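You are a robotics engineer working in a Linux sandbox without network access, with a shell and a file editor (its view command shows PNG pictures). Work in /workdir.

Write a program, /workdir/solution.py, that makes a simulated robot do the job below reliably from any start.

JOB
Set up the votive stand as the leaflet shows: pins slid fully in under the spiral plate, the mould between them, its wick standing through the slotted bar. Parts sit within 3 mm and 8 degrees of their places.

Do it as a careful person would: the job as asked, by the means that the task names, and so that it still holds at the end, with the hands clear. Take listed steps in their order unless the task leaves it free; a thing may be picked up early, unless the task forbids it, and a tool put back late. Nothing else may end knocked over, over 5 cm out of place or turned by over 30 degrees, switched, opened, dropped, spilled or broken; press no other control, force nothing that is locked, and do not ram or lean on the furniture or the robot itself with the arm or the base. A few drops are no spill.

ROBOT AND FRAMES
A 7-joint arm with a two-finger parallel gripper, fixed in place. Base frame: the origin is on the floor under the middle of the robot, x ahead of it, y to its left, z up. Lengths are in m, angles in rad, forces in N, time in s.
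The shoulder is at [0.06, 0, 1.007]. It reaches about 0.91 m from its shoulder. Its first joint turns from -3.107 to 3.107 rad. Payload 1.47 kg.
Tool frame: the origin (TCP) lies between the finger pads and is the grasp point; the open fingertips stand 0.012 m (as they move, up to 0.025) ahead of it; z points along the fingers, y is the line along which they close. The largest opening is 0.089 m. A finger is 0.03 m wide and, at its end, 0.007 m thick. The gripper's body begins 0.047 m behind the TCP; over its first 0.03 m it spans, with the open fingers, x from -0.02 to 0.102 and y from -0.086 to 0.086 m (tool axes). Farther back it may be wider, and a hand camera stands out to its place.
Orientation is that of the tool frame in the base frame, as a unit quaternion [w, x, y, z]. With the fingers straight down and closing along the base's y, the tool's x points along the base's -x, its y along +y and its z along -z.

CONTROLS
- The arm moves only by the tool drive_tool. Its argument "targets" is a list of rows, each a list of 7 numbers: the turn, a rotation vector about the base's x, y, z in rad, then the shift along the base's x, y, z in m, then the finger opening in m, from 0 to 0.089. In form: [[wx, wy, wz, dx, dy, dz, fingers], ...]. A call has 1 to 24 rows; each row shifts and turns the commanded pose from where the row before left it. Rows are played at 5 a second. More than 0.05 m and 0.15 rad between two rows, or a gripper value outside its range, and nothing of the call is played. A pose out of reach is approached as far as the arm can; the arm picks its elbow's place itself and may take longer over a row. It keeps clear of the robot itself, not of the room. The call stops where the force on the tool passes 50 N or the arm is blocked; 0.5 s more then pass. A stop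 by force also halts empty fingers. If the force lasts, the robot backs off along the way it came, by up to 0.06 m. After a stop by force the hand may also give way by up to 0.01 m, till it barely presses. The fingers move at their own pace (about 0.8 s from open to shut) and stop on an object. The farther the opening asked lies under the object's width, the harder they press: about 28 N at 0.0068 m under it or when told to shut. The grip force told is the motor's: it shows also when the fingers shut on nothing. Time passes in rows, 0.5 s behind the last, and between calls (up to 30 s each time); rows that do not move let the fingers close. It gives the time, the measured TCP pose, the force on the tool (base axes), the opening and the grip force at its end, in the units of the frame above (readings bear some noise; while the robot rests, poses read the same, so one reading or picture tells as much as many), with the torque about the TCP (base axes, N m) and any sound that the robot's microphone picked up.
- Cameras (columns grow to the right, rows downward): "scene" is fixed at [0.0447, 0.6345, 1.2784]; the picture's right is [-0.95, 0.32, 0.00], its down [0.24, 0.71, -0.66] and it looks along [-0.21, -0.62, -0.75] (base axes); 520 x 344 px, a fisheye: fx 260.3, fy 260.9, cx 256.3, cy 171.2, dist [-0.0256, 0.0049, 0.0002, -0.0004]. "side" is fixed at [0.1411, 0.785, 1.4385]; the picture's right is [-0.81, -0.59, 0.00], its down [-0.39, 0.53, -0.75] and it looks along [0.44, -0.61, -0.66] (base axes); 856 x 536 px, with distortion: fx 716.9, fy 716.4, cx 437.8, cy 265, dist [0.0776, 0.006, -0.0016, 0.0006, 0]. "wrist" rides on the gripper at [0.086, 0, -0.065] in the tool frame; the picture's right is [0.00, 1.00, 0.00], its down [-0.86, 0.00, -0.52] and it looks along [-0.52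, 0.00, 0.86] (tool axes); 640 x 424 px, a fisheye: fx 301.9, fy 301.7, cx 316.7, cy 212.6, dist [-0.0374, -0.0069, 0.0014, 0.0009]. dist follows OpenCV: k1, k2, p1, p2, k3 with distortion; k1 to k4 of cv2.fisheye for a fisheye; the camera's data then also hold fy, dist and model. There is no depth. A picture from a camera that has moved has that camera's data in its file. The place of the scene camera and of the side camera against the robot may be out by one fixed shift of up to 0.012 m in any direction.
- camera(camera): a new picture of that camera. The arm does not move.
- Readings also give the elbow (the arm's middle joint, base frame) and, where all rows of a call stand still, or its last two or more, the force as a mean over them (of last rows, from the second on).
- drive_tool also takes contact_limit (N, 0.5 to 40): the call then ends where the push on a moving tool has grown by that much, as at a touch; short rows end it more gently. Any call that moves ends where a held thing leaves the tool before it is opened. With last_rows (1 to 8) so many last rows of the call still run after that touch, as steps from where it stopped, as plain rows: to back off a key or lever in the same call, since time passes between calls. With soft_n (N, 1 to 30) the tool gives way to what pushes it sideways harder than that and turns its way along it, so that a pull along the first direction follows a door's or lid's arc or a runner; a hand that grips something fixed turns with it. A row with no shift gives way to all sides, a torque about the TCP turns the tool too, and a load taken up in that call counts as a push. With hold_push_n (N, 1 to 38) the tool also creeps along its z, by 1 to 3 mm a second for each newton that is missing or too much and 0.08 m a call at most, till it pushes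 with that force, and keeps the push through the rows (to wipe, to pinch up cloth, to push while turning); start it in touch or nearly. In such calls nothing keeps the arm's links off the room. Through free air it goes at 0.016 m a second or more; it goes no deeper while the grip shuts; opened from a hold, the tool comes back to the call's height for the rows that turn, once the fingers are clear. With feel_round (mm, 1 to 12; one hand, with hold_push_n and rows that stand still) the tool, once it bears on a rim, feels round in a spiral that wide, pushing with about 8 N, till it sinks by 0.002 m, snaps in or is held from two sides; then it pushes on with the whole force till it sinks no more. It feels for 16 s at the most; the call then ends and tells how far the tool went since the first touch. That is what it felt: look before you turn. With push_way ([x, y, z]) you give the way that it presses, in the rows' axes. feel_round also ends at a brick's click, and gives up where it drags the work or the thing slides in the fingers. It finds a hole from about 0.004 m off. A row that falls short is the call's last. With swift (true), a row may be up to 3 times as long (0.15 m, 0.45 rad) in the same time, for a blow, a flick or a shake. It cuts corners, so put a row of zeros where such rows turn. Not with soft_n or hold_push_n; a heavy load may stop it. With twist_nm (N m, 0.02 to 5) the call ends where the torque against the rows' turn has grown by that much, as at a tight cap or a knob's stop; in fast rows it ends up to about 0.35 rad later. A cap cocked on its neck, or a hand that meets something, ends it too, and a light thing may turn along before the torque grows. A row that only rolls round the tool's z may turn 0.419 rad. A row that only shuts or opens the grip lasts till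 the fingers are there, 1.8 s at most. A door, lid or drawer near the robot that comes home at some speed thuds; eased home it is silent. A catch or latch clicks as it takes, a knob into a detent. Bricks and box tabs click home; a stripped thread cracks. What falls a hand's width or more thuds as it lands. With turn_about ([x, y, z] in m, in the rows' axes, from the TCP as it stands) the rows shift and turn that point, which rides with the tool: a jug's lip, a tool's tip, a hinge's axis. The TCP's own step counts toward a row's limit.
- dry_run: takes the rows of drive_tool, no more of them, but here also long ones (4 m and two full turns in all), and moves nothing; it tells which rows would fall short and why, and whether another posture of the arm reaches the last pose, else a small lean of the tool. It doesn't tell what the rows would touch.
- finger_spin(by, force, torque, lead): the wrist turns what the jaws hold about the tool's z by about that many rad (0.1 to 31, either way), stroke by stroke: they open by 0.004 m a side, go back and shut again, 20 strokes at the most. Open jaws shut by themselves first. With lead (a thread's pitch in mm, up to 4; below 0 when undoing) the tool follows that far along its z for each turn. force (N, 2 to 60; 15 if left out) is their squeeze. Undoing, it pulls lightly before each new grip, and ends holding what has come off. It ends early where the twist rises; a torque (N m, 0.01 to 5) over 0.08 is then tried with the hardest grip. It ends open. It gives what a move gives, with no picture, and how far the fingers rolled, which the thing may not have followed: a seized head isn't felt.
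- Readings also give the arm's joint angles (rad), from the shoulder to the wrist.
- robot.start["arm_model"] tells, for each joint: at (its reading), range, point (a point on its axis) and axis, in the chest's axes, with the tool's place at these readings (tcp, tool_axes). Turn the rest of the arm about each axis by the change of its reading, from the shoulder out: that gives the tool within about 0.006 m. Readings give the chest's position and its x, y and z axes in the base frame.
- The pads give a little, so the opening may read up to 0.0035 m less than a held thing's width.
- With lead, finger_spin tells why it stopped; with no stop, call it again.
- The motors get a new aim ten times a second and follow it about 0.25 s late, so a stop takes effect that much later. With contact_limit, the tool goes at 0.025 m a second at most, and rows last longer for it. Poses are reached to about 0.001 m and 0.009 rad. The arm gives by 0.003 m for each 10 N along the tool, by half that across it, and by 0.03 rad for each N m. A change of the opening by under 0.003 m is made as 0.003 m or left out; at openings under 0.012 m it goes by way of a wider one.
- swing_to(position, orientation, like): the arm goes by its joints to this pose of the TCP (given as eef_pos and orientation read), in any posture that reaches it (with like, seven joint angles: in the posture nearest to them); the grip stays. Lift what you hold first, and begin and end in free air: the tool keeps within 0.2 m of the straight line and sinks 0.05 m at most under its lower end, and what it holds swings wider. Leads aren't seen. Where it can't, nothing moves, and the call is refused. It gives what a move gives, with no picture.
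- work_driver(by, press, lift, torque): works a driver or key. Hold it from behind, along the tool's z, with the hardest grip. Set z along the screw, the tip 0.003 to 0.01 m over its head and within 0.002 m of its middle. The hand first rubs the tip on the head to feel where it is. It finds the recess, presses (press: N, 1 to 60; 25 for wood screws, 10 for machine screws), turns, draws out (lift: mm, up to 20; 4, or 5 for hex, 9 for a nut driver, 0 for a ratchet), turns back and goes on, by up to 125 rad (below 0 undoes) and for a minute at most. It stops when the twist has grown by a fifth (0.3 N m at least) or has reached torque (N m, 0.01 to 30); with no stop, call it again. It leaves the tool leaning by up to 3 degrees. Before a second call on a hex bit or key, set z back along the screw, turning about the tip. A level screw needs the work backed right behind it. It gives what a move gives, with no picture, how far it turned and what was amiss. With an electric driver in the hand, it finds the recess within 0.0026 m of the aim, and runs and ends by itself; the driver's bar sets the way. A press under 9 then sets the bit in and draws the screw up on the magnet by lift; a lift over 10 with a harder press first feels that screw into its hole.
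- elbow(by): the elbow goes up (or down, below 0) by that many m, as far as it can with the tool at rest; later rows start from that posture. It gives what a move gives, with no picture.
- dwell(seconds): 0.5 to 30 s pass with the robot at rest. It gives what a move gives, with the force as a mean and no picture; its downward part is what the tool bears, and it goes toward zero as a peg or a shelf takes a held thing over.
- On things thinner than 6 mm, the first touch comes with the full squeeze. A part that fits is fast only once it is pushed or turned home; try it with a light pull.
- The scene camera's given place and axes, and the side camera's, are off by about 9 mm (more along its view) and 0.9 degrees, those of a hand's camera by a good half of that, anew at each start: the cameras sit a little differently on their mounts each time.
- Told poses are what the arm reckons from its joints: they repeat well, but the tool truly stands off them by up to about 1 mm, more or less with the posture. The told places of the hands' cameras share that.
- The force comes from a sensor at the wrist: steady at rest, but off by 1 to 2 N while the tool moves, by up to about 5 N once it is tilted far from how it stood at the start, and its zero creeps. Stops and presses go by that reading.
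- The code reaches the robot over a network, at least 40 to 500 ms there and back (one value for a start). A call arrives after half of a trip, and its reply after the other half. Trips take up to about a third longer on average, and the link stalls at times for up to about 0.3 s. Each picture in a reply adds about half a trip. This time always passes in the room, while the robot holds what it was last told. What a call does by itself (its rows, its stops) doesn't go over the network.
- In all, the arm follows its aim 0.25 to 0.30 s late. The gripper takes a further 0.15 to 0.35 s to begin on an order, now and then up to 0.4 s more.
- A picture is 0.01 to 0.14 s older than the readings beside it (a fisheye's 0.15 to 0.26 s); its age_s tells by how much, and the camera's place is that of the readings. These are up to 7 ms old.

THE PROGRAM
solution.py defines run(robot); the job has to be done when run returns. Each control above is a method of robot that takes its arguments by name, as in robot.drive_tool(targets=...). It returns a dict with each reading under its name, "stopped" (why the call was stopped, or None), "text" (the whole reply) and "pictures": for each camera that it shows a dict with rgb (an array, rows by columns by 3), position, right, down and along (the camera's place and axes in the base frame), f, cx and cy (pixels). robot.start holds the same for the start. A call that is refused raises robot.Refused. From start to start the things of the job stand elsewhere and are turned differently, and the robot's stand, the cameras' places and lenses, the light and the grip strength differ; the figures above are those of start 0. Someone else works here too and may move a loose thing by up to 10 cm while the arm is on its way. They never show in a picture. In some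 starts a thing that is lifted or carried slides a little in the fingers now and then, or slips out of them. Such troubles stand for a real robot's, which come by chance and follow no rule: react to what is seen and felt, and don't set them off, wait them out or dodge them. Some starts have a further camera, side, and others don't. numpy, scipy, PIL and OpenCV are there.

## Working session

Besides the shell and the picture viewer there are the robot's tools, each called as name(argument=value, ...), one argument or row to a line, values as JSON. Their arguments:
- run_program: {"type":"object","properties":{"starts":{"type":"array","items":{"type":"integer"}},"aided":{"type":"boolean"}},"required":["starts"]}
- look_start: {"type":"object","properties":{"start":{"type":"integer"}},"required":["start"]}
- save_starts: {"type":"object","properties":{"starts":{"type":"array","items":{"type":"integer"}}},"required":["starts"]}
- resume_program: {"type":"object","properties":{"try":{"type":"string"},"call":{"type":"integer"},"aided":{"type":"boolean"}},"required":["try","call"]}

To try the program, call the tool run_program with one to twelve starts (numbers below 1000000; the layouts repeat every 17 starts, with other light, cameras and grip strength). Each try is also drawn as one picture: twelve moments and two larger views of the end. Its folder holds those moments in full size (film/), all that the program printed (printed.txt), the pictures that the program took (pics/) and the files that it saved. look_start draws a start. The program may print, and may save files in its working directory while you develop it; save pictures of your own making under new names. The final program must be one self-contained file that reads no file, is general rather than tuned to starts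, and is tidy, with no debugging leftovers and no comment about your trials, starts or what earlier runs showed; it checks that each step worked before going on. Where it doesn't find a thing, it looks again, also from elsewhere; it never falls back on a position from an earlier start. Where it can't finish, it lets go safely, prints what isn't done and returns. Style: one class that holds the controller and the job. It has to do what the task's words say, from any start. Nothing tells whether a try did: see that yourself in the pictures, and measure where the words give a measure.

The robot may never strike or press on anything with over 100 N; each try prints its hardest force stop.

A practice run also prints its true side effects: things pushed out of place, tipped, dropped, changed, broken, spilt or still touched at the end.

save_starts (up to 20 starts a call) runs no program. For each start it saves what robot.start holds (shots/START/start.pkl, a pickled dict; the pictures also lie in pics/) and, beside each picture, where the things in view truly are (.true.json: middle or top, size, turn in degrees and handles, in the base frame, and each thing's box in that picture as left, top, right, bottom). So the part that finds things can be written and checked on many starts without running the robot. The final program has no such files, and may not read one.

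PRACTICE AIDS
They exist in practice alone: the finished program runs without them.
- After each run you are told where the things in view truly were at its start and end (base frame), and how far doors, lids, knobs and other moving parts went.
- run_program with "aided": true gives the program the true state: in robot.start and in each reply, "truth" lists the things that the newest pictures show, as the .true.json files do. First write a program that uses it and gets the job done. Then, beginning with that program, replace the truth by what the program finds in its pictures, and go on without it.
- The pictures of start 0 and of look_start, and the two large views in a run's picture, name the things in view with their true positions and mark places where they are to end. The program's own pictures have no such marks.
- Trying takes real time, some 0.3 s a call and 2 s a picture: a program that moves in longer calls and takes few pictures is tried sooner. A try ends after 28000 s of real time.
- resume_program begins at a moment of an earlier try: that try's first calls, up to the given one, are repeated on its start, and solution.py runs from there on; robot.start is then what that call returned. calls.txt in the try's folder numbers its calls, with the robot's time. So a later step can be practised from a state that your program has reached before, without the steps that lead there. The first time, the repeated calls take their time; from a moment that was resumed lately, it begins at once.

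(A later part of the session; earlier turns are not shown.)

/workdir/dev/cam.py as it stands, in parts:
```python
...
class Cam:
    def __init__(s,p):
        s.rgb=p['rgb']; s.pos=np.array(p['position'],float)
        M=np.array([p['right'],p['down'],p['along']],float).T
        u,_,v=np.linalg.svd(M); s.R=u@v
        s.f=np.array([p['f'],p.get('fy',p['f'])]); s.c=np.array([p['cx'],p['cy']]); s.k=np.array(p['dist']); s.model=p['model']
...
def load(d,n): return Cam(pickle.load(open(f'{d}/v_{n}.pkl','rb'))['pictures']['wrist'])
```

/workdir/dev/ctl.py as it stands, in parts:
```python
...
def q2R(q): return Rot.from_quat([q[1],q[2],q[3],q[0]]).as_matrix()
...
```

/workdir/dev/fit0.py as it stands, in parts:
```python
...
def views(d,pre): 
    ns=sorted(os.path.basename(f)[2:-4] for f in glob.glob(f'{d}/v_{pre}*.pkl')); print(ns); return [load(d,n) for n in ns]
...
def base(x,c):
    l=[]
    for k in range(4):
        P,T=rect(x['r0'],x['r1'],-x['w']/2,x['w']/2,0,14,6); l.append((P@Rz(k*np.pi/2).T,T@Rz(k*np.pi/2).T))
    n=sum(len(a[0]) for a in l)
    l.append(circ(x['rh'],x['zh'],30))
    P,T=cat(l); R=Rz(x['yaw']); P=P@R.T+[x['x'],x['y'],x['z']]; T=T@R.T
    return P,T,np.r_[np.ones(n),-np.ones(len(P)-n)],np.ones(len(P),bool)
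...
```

View /tmp/a.png

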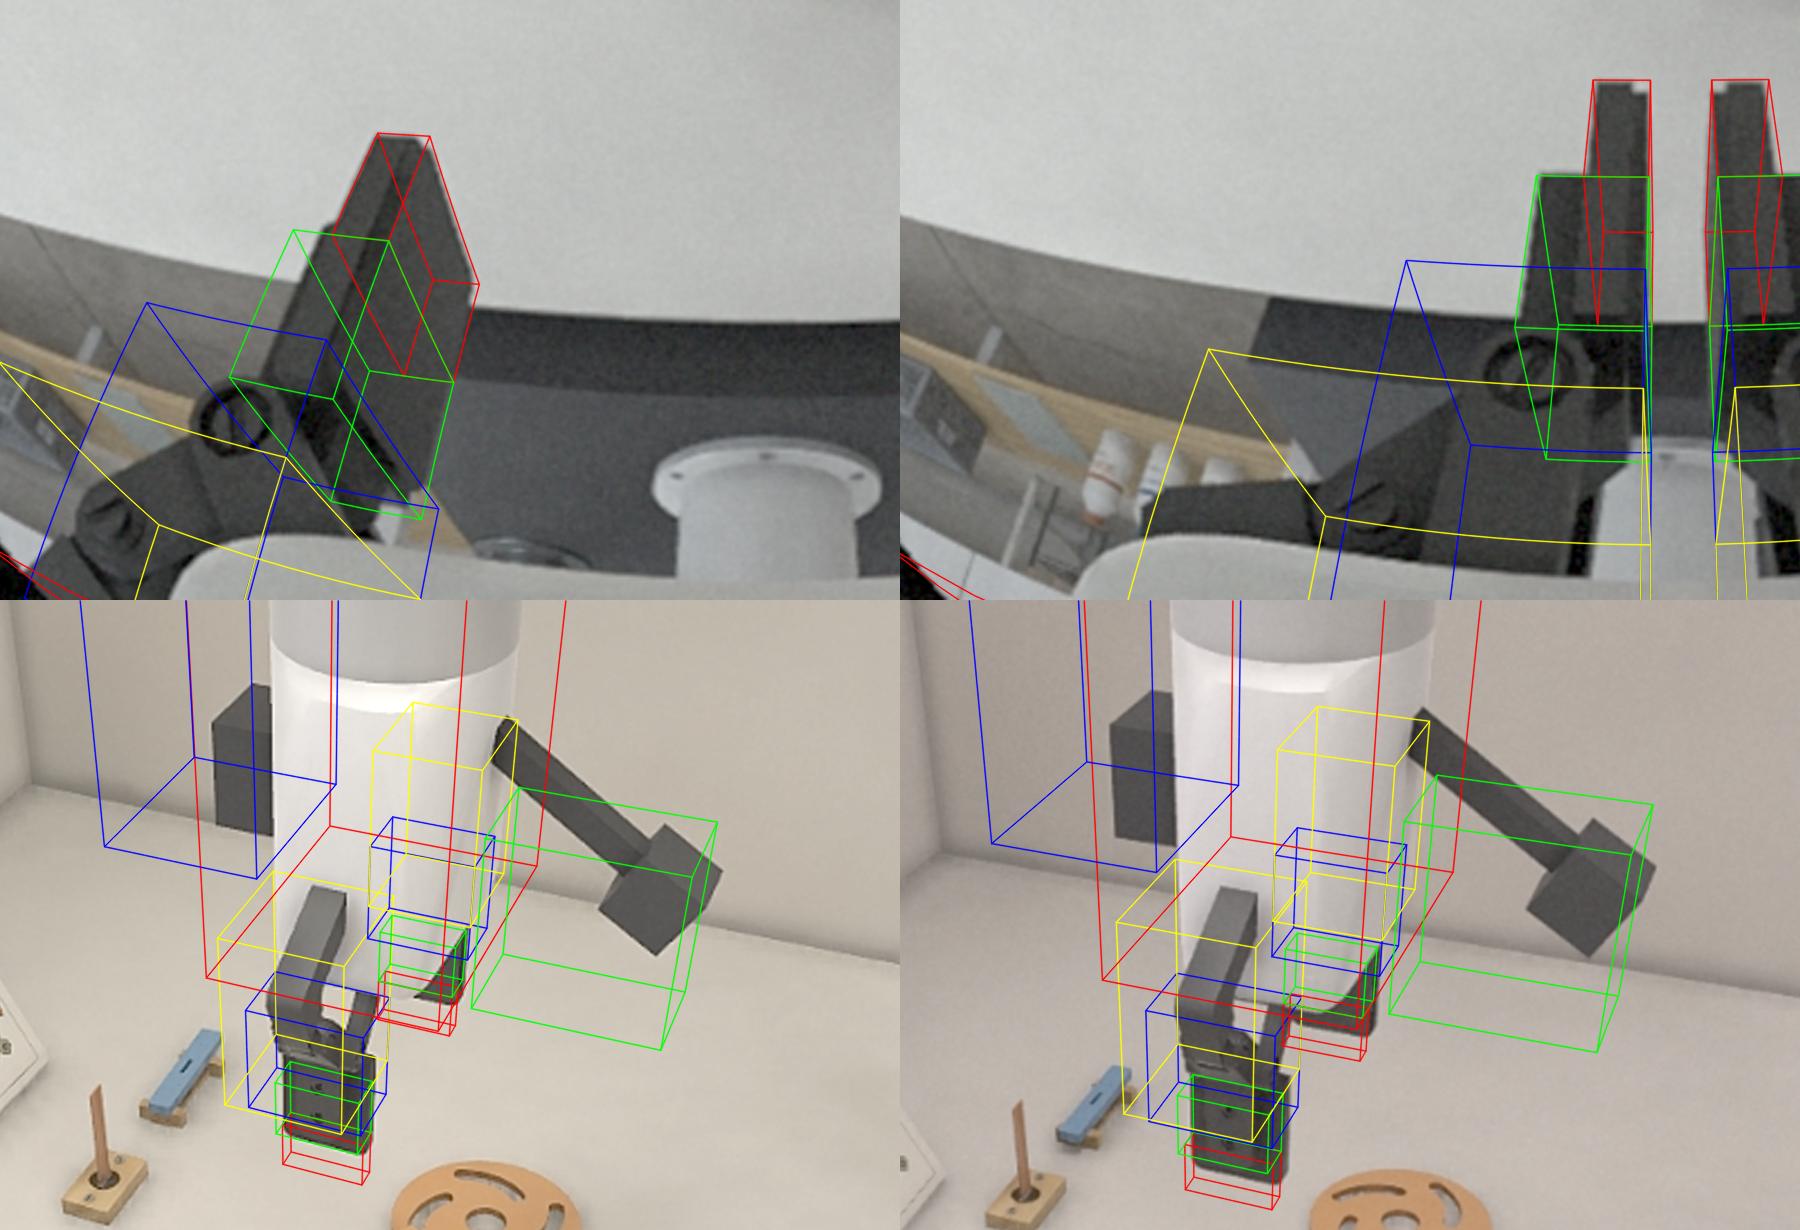

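```bash
cd /workdir; cat > dev/part1.py <<'EOF'
"""Sets up the votive stand: pins, spiral plate, mould, wick and slotted bar.

The hand camera is calibrated on the stand's base. Every part is then found by
fitting its outline to pictures, followed in the fingers, put down by touch and
checked in its place. Lengths are in mm and angles in degrees throughout; poses
are 4 x 4 matrices, and a part's origin is the middle of its underside.
"""
import itertools
from types import SimpleNamespace

import cv2
import numpy as np
from numpy.linalg import inv, norm
from scipy.spatial.transform import Rotation

BENCH = 720.0                       # nominal bench height, measured anew at the base
BASE_TOP, SLOT_FLOOR = 10.0, 4.0    # heights over the bench
SLOT_INNER, SLOT_OUTER, SLOT_WIDTH = 25.0, 56.0, 14.0
PIN_FOOT, PIN_HEIGHT, PIN_HOME = 13.0, 32.0, 31.8
PLATE_THICKNESS, TAB_ANGLE, TAB_RADIUS = 5.0, -15.5, 64.0
MOULD_HEIGHT, MOULD_FLOOR = 50.0, 4.0
WICK_HEIGHT = 78.0
BAR_REST = 12.0
CAMERA_SEAT = np.array([86.0, 0.0, -64.0])      # in the tool frame
CAMERA_AXIS = np.array([-0.517, 0.0, 0.856])
TURN_STEP = 0.5                     # the arm settles in steps of 1 mm and of this angle


# ---------------------------------------------------------------- geometry

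def frame(x=0.0, y=0.0, z=0.0, yaw=0.0):
    """A level pose."""
    return offset([x, y, z, 0.0, 0.0, yaw])


def offset(change):
    """The pose given by a shift and a rotation vector."""
    pose = np.eye(4)
    pose[:3, :3] = Rotation.from_rotvec(change[3:6], degrees=True).as_matrix()
    pose[:3, 3] = change[:3]
    return pose


def pitched(angle):
    """The tool pointing down, leant by an angle that raises its camera side."""
    return offset([0, 0, 0, 0, -angle, 0]) @ np.diag([1.0, -1.0, -1.0, 1.0])


def apply(pose, points):
    return np.asarray(points, float) @ pose[:3, :3].T + pose[:3, 3]


def unit(vectors):
    return vectors / np.maximum(norm(vectors, axis=-1, keepdims=True), 1e-9)


def wrap(angle, period=360.0):
    return (angle + period / 2) % period - period / 2


def bearing(vector):
    return np.degrees(np.arctan2(vector[1], vector[0]))


def yaw_of(pose):
    return bearing(pose[:, 0])


def lean_of(pose):
    return np.degrees(np.arccos(np.clip(pose[2, 2], -1, 1)))


def apart(a, b):
    """Level distance between two poses."""
    return norm(a[:2, 3] - b[:2, 3])


def turn_between(a, b):
    """The rotation vector, in base axes, that takes pose a to pose b."""
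    return Rotation.from_matrix(b[:3, :3] @ a[:3, :3].T).as_rotvec(degrees=True)


def box(low, high, yaw=0.0):
    """A box as (pose of its middle, half sizes)."""
    low, high = np.array(low, float), np.array(high, float)
    return frame(yaw=yaw) @ frame(*(low + high) / 2), np.abs(high - low) / 2


def drum(radius, bottom, top):
    """Four boxes that enclose a cylinder."""
    side = radius * np.tan(np.pi / 8)
    return [box((-radius, -side, bottom), (radius, side, top), yaw) for yaw in (0, 45, 90, 135)]


def placed(pose, boxes):
    return [(pose @ middle, half) for middle, half in boxes]


def corners(solid):
    return apply(solid[0], solid[1] * np.array(list(itertools.product((-1, 1), repeat=3))))


def hidden(eye, points, boxes):
    """Which points are screened from the eye by one of the boxes."""
    covered = np.zeros(points.shape[:-1], bool)
    for middle, half in boxes:
        start = (eye - middle[:3, 3]) @ middle[:3, :3]
        way = (points - eye) @ middle[:3, :3] + 1e-9
        a, b = (-half - start) / way, (half - start) / way
        enter, leave = np.minimum(a, b).max(-1), np.maximum(a, b).min(-1)
        covered |= (enter < leave) & (enter < 1) & (enter > 0)
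    return covered


def clearance(boxes, others):
    """The least gap between two sets of boxes, by separating axes."""
    a, b = np.array([m for m, _ in boxes])[:, None], np.array([m for m, _ in others])[None]
    half_a, half_b = np.array([h for _, h in boxes])[:, None], np.array([h for _, h in others])[None]
    a, b = np.broadcast_arrays(a, b)
    axes_a, axes_b = a[..., :3, :3].swapaxes(-1, -2), b[..., :3, :3].swapaxes(-1, -2)
    crossed = np.cross(axes_a[..., None, :], axes_b[..., None, :, :]).reshape(*a.shape[:2], 9, 3)
    axes = np.concatenate([axes_a, axes_b, unit(crossed)], -2)
    gaps = (np.abs(axes @ (a - b)[..., :3, 3:])
            - np.abs(axes @ a[..., :3, :3]) @ half_a[..., None]
            - np.abs(axes @ b[..., :3, :3]) @ half_b[..., None])
    return np.where(norm(axes, axis=-1) > 0.5, gaps[..., 0], -np.inf).max(-1).min()


def fingertip(opening):
    """How far the fingertips stand ahead of the TCP; they swing on 55 mm links."""
    return np.sqrt(55.0 ** 2 - (opening / 2 - 9.0) ** 2) - 30.0


def finger_boxes(opening):
    tip, pad = fingertip(opening), opening / 2
    sections = ((15, 7.5, tip - 18, tip), (15, 13, tip - 40, tip - 18),
                (18, 24, tip - 75, tip - 38), (18, 42, -100, tip - 52))
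    return [box((-x, side * pad, back), (x, side * (pad + y), front))
            for side in (1, -1) for x, y, back, front in sections]


def hand_boxes(opening):
    """Fingers, body, camera and the housing on the back of the gripper."""
    return finger_boxes(opening) + [
        box((-40, -55, -250), (40, 55, -62)), box((40, -18, -110), (104, 18, -47)),
        box((-70, -35, -170), (-30, 35, -90))]


# ---------------------------------------------------------------- the parts' shapes
# An outline is (points, tangents), run so that its colour lies to the left as the eye sees it.

def circle(radius, z, count=48, middle=(0.0, 0.0), first=0.0, last=360.0):
    angles = np.radians(np.linspace(first, last, count, endpoint=False))
    return np.c_[middle[0] + radius * np.cos(angles), middle[1] + radius * np.sin(angles),
                 np.full(count, float(z))]


def rectangle(x0, x1, width, z):
    return np.array([[x0, -width / 2, z], [x1, -width / 2, z], [x1, width / 2, z], [x0, width / 2, z]])


def trace(polygon, spacing):
    """Samples along a closed polygon that keep away from its corners."""
    points, tangents = [], []
    for a, b in zip(polygon, np.roll(polygon, -1, 0)):
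        count = max(1, int(norm(b - a) / spacing) - 1)
        points.append(a + (b - a) * np.arange(1, count + 1)[:, None] / (count + 1))
        tangents.append(np.tile(unit(b - a), (count, 1)))
    return np.vstack(points), np.vstack(tangents)


def silhouette(vertices, eye, spacing):
    """The outline of a convex solid."""
    ahead = unit(vertices.mean(0) - eye)
    right = unit(np.cross(ahead, [0.31, 0.83, 0.47]))
    seen = (vertices - eye) @ np.array([right, np.cross(right, ahead), ahead]).T
    flat = (1000 * seen[:, :2] / seen[:, 2:]).astype(np.float32)
    return trace(vertices[cv2.convexHull(flat, returnPoints=False).ravel()], spacing)


def join(outlines):
    return tuple(np.vstack(column) for column in zip(*outlines))


def only(outline, keep):
    return outline[0][keep], outline[1][keep]


def spiral_slot(quarter):
    """One slot of the plate, clockwise: its middle runs from radius 32 to 46 within one radian."""
    angles = np.linspace(0, 1, 14)
    middle = (32 + 14 * angles)[:, None] * np.c_[np.cos(angles), np.sin(angles)]
    along = unit(np.gradient(middle, axis=0, edge_order=2))
    out = 4.7 * np.c_[along[:, 1], -along[:, 0]]
    heights = np.full((13, 1), PLATE_THICKNESS)
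    ends = [circle(4.7, PLATE_THICKNESS, 6, middle[k], bearing(s * out[k]), bearing(s * out[k]) + 180)
            for k, s in ((-1, 1), (0, -1))]
    ring = np.vstack([np.c_[(middle + out)[:-1], heights], ends[0],
                      np.c_[(middle - out)[:0:-1], heights], ends[1]])
    return apply(frame(yaw=90 * quarter), ring[::-1])


BASE_SLOTS = join([trace(apply(frame(yaw=yaw), rectangle(SLOT_INNER, SLOT_OUTER, SLOT_WIDTH, BASE_TOP)), 2.0)
                   for yaw in (0, 90, 180, 270)])
PLATE_FACE = join([trace(ring, 4.0) for ring in
                   [circle(58, PLATE_THICKNESS, 80), circle(12, PLATE_THICKNESS, 24)[::-1]]
                   + [spiral_slot(quarter) for quarter in range(4)]])
TAB = box((52, -5, 0), (76, 5, 26), TAB_ANGLE)
FOOT = box((-6.5, -6.5, 0), (6.5, 6.5, 6))
SHAFT = drum(4.2, 6, PIN_HEIGHT)
BLADE = box((-6.5, -0.8, 3), (6.5, 0.8, WICK_HEIGHT))
BAR = box((-45, -8, 0), (45, 8, 7))


def base_outline(eye):
    return BASE_SLOTS


def pin_outline(eye):
    foot = silhouette(corners(FOOT), eye, 1.0)
    shaft = silhouette(np.vstack([circle(4, 6, 20), circle(4, 29, 20)]), eye, 1.5)
    on_foot = hidden(eye, eye + 2 * (shaft[0] - eye), [box((-5.7, -5.7, 0), (5.7, 5.7, 6))])
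    return join([only(foot, ~hidden(eye, foot[0], SHAFT)), only((shaft[0], -shaft[1]), on_foot)])


def plate_outline(eye):
    face = only(PLATE_FACE, ~hidden(eye, PLATE_FACE[0], [(TAB[0], TAB[1] + 1.5)]))
    tab = silhouette(corners(TAB), eye, 2.0)
    return join([face, only(tab, ~hidden(eye, eye + 2 * (tab[0] - eye), drum(59, -1, 6)))])


def mould_outline(eye):
    return silhouette(np.vstack([circle(26.8, 0.5), circle(26.8, MOULD_HEIGHT - 0.5)]), eye, 3.0)


def wick_outline(eye):
    blade = silhouette(corners((BLADE[0] @ frame(z=20), BLADE[1] - [0, 0, 20])), eye, 1.5)
    return only(blade, blade[0][:, 2] > 44)


def bar_outline(eye):
    return join([silhouette(corners(BAR), eye, 2.0), trace(rectangle(-8, 8, 3, 7)[::-1], 1.5)])


# hue: the picture channel in which the part stands out; period: the turn after which it looks the
# same; width: between the pads; gape: the opening to approach it with.
PARTS = {
    "base": SimpleNamespace(outline=base_outline, hue="dark", period=90,
                            solid=drum(64, 0, BASE_TOP) + drum(12, 0, 15)),
    "pin": SimpleNamespace(outline=pin_outline, hue="dark", period=90, height=PIN_HEIGHT,
                           solid=[FOOT, box((-4, -4, 0), (4, 4, PIN_HEIGHT))], width=8.0, gape=22.0),
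    "plate": SimpleNamespace(outline=plate_outline, hue="orange", period=360, height=26.0,
                             solid=drum(58, 0, PLATE_THICKNESS) + [TAB], width=10.0, gape=26.0),
    "mould": SimpleNamespace(outline=mould_outline, hue="pink", period=0, height=MOULD_HEIGHT,
                             solid=drum(27, 0, MOULD_HEIGHT), width=54.0, gape=70.0),
    "wick": SimpleNamespace(outline=wick_outline, hue="orange", period=180, height=WICK_HEIGHT,
                            solid=[box((-9, -9, 0), (9, 9, 3)), BLADE], width=1.6, gape=20.0),
    "bar": SimpleNamespace(outline=bar_outline, hue="blue", period=180, height=7.0,
                           solid=[BAR], width=16.0, gape=28.0),
}


# ---------------------------------------------------------------- pictures

def make_view(picture, tool, opening, mount):
    """A picture of the hand camera, balanced on the grey bench and split into hues."""
    rgb = cv2.GaussianBlur(picture["rgb"].astype(np.float32), (0, 0), 0.6)
    sample = rgb[20:-60:4, 70:-70:4].reshape(-1, 3) + 1
    sample = sample[sample.sum(1) > np.percentile(sample.sum(1), 40)]
    tints = sample / sample.mean(1, keepdims=True)
    grey = np.ones(3)
    for spread in (0.25, 0.12, 0.06):
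        misfit = np.abs(tints - grey).max(1)
        bench = misfit <= max(spread, np.percentile(misfit, 10))
        grey = np.median(tints[bench], 0)
    red, green, blue = cv2.split(rgb / (grey * np.median(sample[bench].mean(1))).astype(np.float32))
    told = np.eye(4)
    told[:3, :3] = Rotation.from_matrix(
        np.array([picture["right"], picture["down"], picture["along"]]).T).as_matrix()
    told[:3, 3] = 1000 * np.array(picture["position"])
    return SimpleNamespace(
        hues={"dark": -(red + green + blue) / 3, "orange": red - blue, "blue": blue - red,
              "pink": red + blue - 2 * green, "green": 2 * green - red - blue},
        told=told, pose=told @ mount, tool=tool, fingers=placed(tool, finger_boxes(opening)),
        focal=np.array([picture["f"], picture["fy"]]), centre=np.array([picture["cx"], picture["cy"]]),
        lens=np.array(picture["dist"]), size=np.array(rgb.shape[1::-1]))


def project(view, points, pose=None):
    """Pixels of base-frame points in the fisheye picture."""
    pose = view.pose if pose is None else pose
    local = (points - pose[:3, 3]) @ pose[:3, :3]
    angle = np.arctan2(norm(local[..., :2], axis=-1), local[..., 2])[..., None]
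    bent = angle * np.polyval([*view.lens[3::-1], 1.0], np.minimum(angle, 1.3) ** 2)
    return unit(local[..., :2]) * bent * view.focal + view.centre


def shown(view, points, screens=()):
    """Which points lie in the picture and are covered by neither the fingers nor the screens."""
    pixels = project(view, points)
    inside = ((pixels > 5) & (pixels < view.size - [5, 28])).all(-1)
    inside &= norm(pixels - view.centre, axis=-1) < view.focal[0]
    grown = [(middle, half + 0.7) for middle, half in [*view.fingers, *screens]]
    return inside & ~hidden(view.pose[:3, 3], points, grown)


def lookup(image, pixels):
    flat = pixels.reshape(len(pixels), -1, 2).astype(np.float32)
    return cv2.remap(image, flat, None, cv2.INTER_CUBIC).reshape(pixels.shape[:-1])


def visible_outline(view, name, pose, screens):
    """The visible outline of a part in its own frame, with its pixels and their outward normals."""
    outline = PARTS[name].outline(apply(inv(pose), view.pose[:3, 3]))
    points, tangents = only(outline, shown(view, apply(pose, outline[0]), screens))
    pixels = project(view, apply(pose, points))
    along = unit(project(view, apply(pose, points + 0.1 * tangents)) - pixels)
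    return points, pixels, np.c_[-along[:, 1], along[:, 0]]


def find_edges(view, name, pose, screens, reach):
    """For each outline point the edge next to it: (points, edge pixels, normals), and how many were tried."""
    points, pixels, normals = visible_outline(view, name, pose, screens)
    if not len(points):
        return (points, pixels, normals), 0
    steps = np.arange(-reach - 1.0, reach + 1.1, 0.5)
    across = pixels[:, None] + steps[None, :, None] * normals[:, None]
    along = np.c_[normals[:, 1], -normals[:, 0]][:, None]
    profile = sum(lookup(view.hues[PARTS[name].hue], across + k * along) for k in (-1, 0, 1)) / 3
    fall = profile[:, :-2] - profile[:, 2:]
    before, peak, after = fall[:, :-2], fall[:, 1:-1], fall[:, 2:]
    worth = np.where((peak >= before) & (peak > after) & (peak > 0.015), peak, 0)
    best = np.arange(len(points)), np.argmax(worth * np.exp(-(steps[2:-2] / reach) ** 2), 1)
    bend = np.minimum(before[best] - 2 * peak[best] + after[best], -1e-6)
    shift = steps[2:-2][best[1]] + 0.25 * (before[best] - after[best]) / bend
    found = worth[best] > 0
    return (points[found], (pixels + shift[:, None] * normals)[found], normals[found]), len(points)


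def edge_errors(view, edges, pose, camera=None):
    points, pixels, normals = edges
    return ((project(view, apply(pose, points), camera) - pixels) * normals).sum(1)


def solve(errors, values, spread, scale):
    """Robust least squares on pixel errors; the values are expected near zero, within their spread."""
    values, spread = np.array(values, float), np.array(spread, float)
    free = np.flatnonzero(spread)
    for _ in range(3):
        now = errors(values)
        slopes = np.stack([(errors(values + step) - now) / 0.01
                           for step in 0.01 * np.eye(len(values))[free]], 1)
        weights = 2.0 / (1 + (now / scale) ** 2)
        values[free] -= np.linalg.solve(
            slopes.T @ (weights[:, None] * slopes) + np.diag(spread[free] ** -2),
            slopes.T @ (weights * now) + values[free] / spread[free] ** 2)
    return values


def refine(views, name, pose, spread, screens=(), axes=None, reaches=(4, 2, 1.5)):
    """Fits a part's pose to the edges in some views.

    spread tells how far it may shift along and turn about the given axes (its own by default).
    Returns the pose and the share of the outline that the pictures bear out.
    """
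    axes = pose if axes is None else axes
    local = inv(axes) @ pose
    values = np.zeros(7)

    def errors(v):
        moved = axes @ offset(v) @ local
        return np.concatenate([edge_errors(view, edges, moved) + v[6] for view, edges in zip(views, found)])

    for reach in reaches:
        found, tried = zip(*[find_edges(view, name, axes @ offset(values) @ local, screens, reach)
                             for view in views])
        values = solve(errors, values, [*spread, 0.2], reach / 3)
    return axes @ offset(values) @ local, np.sum(np.abs(errors(values)) < 0.8) / max(sum(tried), 12)


def search(views, name, poses, radius, step, screens=()):
    """The best of some poses, each tried on a level grid of shifts."""
    ticks = np.arange(-radius, radius + step / 2, step)
    shifts = np.stack(np.meshgrid(ticks, ticks, [0.0]), -1).reshape(-1, 3)
    scores, counts = np.zeros((len(poses), len(shifts))), np.zeros((len(poses), 1))
    for view in views:
        blur = max(0.7, 0.5 * step * view.focal[0] / norm(view.pose[:3, 3] - poses[0][:3, 3]))
        smooth = cv2.GaussianBlur(view.hues[PARTS[name].hue], (0, 0), blur)
        slopes = [cv2.Sobel(smooth, -1, *order) * blur / 8 for order in ((1, 0), (0, 1))]
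        for k, pose in enumerate(poses):
            points, _, normals = visible_outline(view, name, pose, screens)
            stride = len(points) // 70 + 1
            points, normals = points[::stride], normals[::stride]
            if len(points):
                pixels = project(view, apply(pose, points)[:, None] + shifts)
                fall = -sum(lookup(slopes[i], pixels) * normals[:, i:i + 1] for i in (0, 1))
                scores[k] += np.tanh(fall / 0.06).sum(0)
                counts[k] += len(points)
    scores /= np.maximum(counts, 12)
    k, s = np.unravel_index(np.argmax(scores), scores.shape)
    return frame(*shifts[s]) @ poses[k], scores[k, s]


def bench_map(view, z, screens):
    """The plane at height z seen from above in 2 mm cells: its points, its hues and what is seen of it."""
    points = np.stack(np.meshgrid(np.arange(280.0, 940, 2), np.arange(-320.0, 720, 2), [z]), -1)[:, :, 0]
    pixels = project(view, points)
    hues = {name: lookup(image, pixels) for name, image in view.hues.items()}
    return points, hues, shown(view, points, screens)


def blobs(points, mask, smallest, largest):
    """Middles and long directions of the patches whose area lies between two bounds."""
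    count, labels, stats, _ = cv2.connectedComponentsWithStats(mask.astype(np.uint8))
    for k in range(1, count):
        if smallest <= 4 * stats[k, cv2.CC_STAT_AREA] <= largest:
            (x, y), sides, angle = cv2.minAreaRect(points[labels == k][:, :2].astype(np.float32))
            yield frame(x, y, yaw=angle + (90 if sides[0] < sides[1] else 0))


def candidates(name, chart):
    """Places on a bench map where the colours suggest a part."""
    points, hues, seen = chart
    light = np.maximum(-hues["dark"], 0.15)
    if name == "pin":
        around = cv2.medianBlur(np.clip(light * 128, 0, 255).astype(np.uint8), 25) / 128
        mask = (light < 0.62 * around) & (np.abs(hues["orange"]) < 0.08) & (hues["green"] < 0.05)
        return list(blobs(points, cv2.dilate((mask & seen).astype(np.uint8), np.ones((3, 3))), 120, 1100))
    hue, level, smallest, largest = {
        "base": ("green", 0.1, 5000, 20000), "plate": ("orange", 0.5, 4000, 16000),
        "mould": ("pink", 0.25, 1200, 9000), "wick": ("orange", 0.4, 150, 5000),
        "bar": ("blue", 0.25, 500, 4000)}[name]
    mask = (hues[hue] > level * light) & (light > 0.2) & seen
    return list(blobs(points, mask, smallest, largest))


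def locate(views, name, guess, radius, screens=()):
    """Looks for an upright part at any yaw near a guess; returns its pose and the outline's support."""
    period = PARTS[name].period
    yaws = {0: [0], 90: range(0, 90, 6), 180: range(0, 180, 20), 360: range(0, 360, 6)}[period]
    if name == "bar":
        yaws = range(-12, 13, 3)
    pose, _ = search(views, name, [guess @ frame(yaw=yaw) for yaw in yaws], radius, max(2, radius / 7), screens)
    return refine(views, name, pose, [5, 5, 0, 0, 0, 15 if period else 0], screens)


def find_leaflet(views, base):
    """The leaning sheet behind the base, as a box: where its print coincides in two views."""
    prints = [cv2.GaussianBlur(v.hues["dark"], (0, 0), 1.5) - cv2.GaussianBlur(v.hues["dark"], (0, 0), 5)
              for v in views]
    across = np.arange(-400.0, 400, 4)
    sheet = np.stack(np.meshgrid([0.0], across, np.arange(20.0, 150, 4), indexing="ij"), -1)[0]
    best = (0.0, None)
    for yaw, behind in itertools.product(range(-12, 13, 3), range(80, 220, 4)):
        pose = frame(base[0, 3] + behind, base[1, 3], base[2, 3], yaw) @ offset([0, 0, 0, 0, 30, 0])
        points = apply(pose, sheet)
        a, b = (np.tanh(lookup(image, project(view, points)) / 0.05) for image, view in zip(prints, views))
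        sums = np.convolve((a * b).mean(1) - 0.02, np.ones(100) / 100, "same")
        if sums.max() > best[0]:
            best = (sums.max(), pose @ frame(y=across[np.argmax(sums)]))
    return placed(best[1], [box((-2, -218, 0), (90, 218, 300))]) if best[0] > 0.03 else []
EOF
cat > /tmp/t.py <<'EOF'
import sys,pickle,time; sys.path.insert(0,'/workdir/dev')
from part1 import *
from ctl import q2R
he=pickle.load(open('/tmp/he14.pkl','rb')); mount=offset([*(1000*he[f'he{k}'] for k in range(3)),*(np.degrees(he[f'he{k}']) for k in range(3,6))])
def V(n):
    o=pickle.load(open(f'/workdir/runs/003_start14/v_{n}.pkl','rb')); r=o['read']; T=np.eye(4); T[:3,:3]=q2R(r['orientation']); T[:3,3]=1000*np.array(r['eef_pos'])
    return make_view(o['pictures']['wrist'],T,r['grip_width']*1000,mount)
vs=[V('over0t'),V('over90')]
t=time.time(); L=find_leaflet([V('over0t'),V('base_0_31_22')],frame(587,150,719)); print(L,time.time()-t)
Z={'base':(729,719),'pin':(724,719),'plate':(724,719),'mould':(745,719),'wick':(730,723),'bar':(738,731)}
for name in Z:
  t=time.time()
  for g in candidates(name,bench_map(vs[0],Z[name][0],L)):
    p,q=locate(vs,name,frame(z=Z[name][1])@g,{'wick':28,'pin':6}.get(name,10),L)
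    print(name,np.round(g[:2,3]),np.round(p[:3,3],1),round(yaw_of(p),1),round(q,2),round(time.time()-t,2))
EOF
python3 /tmp/t.py
```

```text
[(array([[ 8.64838546e-01, -5.23359562e-02,  4.99314767e-01,
         8.32391266e+02],
       [ 4.53242676e-02,  9.98629535e-01,  2.61679781e-02,
         2.23826273e+02],
       [-5.00000000e-01,  0.00000000e+00,  8.66025404e-01,
         8.26903811e+02],
       [ 0.00000000e+00,  0.00000000e+00,  0.00000000e+00,
         1.00000000e+00]]), array([ 46., 218., 150.]))] 0.3881518840789795
base [586. 150.] [586.6 149.4 719. ] 89.8 0.98 0.23
pin [665. -91.] [671.7 -93.9 719. ] 166.3 0.6 0.22
pin [668. -49.] [672.4 -50.8 719. ] -107.0 0.48 0.28
pin [670.  22.] [677.1  19.  719. ] 85.8 0.53 0.33
pin [406. 208.] [405.9 208.5 719. ] 92.8 0.76 0.38
pin [438. 225.] [437.5 224.5 719. ] 94.7 0.68 0.43
pin [465. 268.] [465.1 268.5 719. ] -159.6 0.75 0.49
pin [461. 306.] [461.2 308.9 719. ] -152.5 0.87 0.53
plate [444. -42.] [437.7 -41.4 719. ] 107.8 0.93 0.4
mould [662. 286.] [659.2 284.3 719. ] 45.0 0.92 0.19
mould [593. 590.] [600.7 602.6 719. ] 82.9 0.29 0.2
wick [687.  21.] [670.1  24.9 723. ] -81.1 0.98 0.21
wick [540. 642.] [512. 646. 723.] -110.0 0.0 0.23
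bar [669. -83.] [670.4 -86.8 731. ] 89.7 0.91 0.2
```

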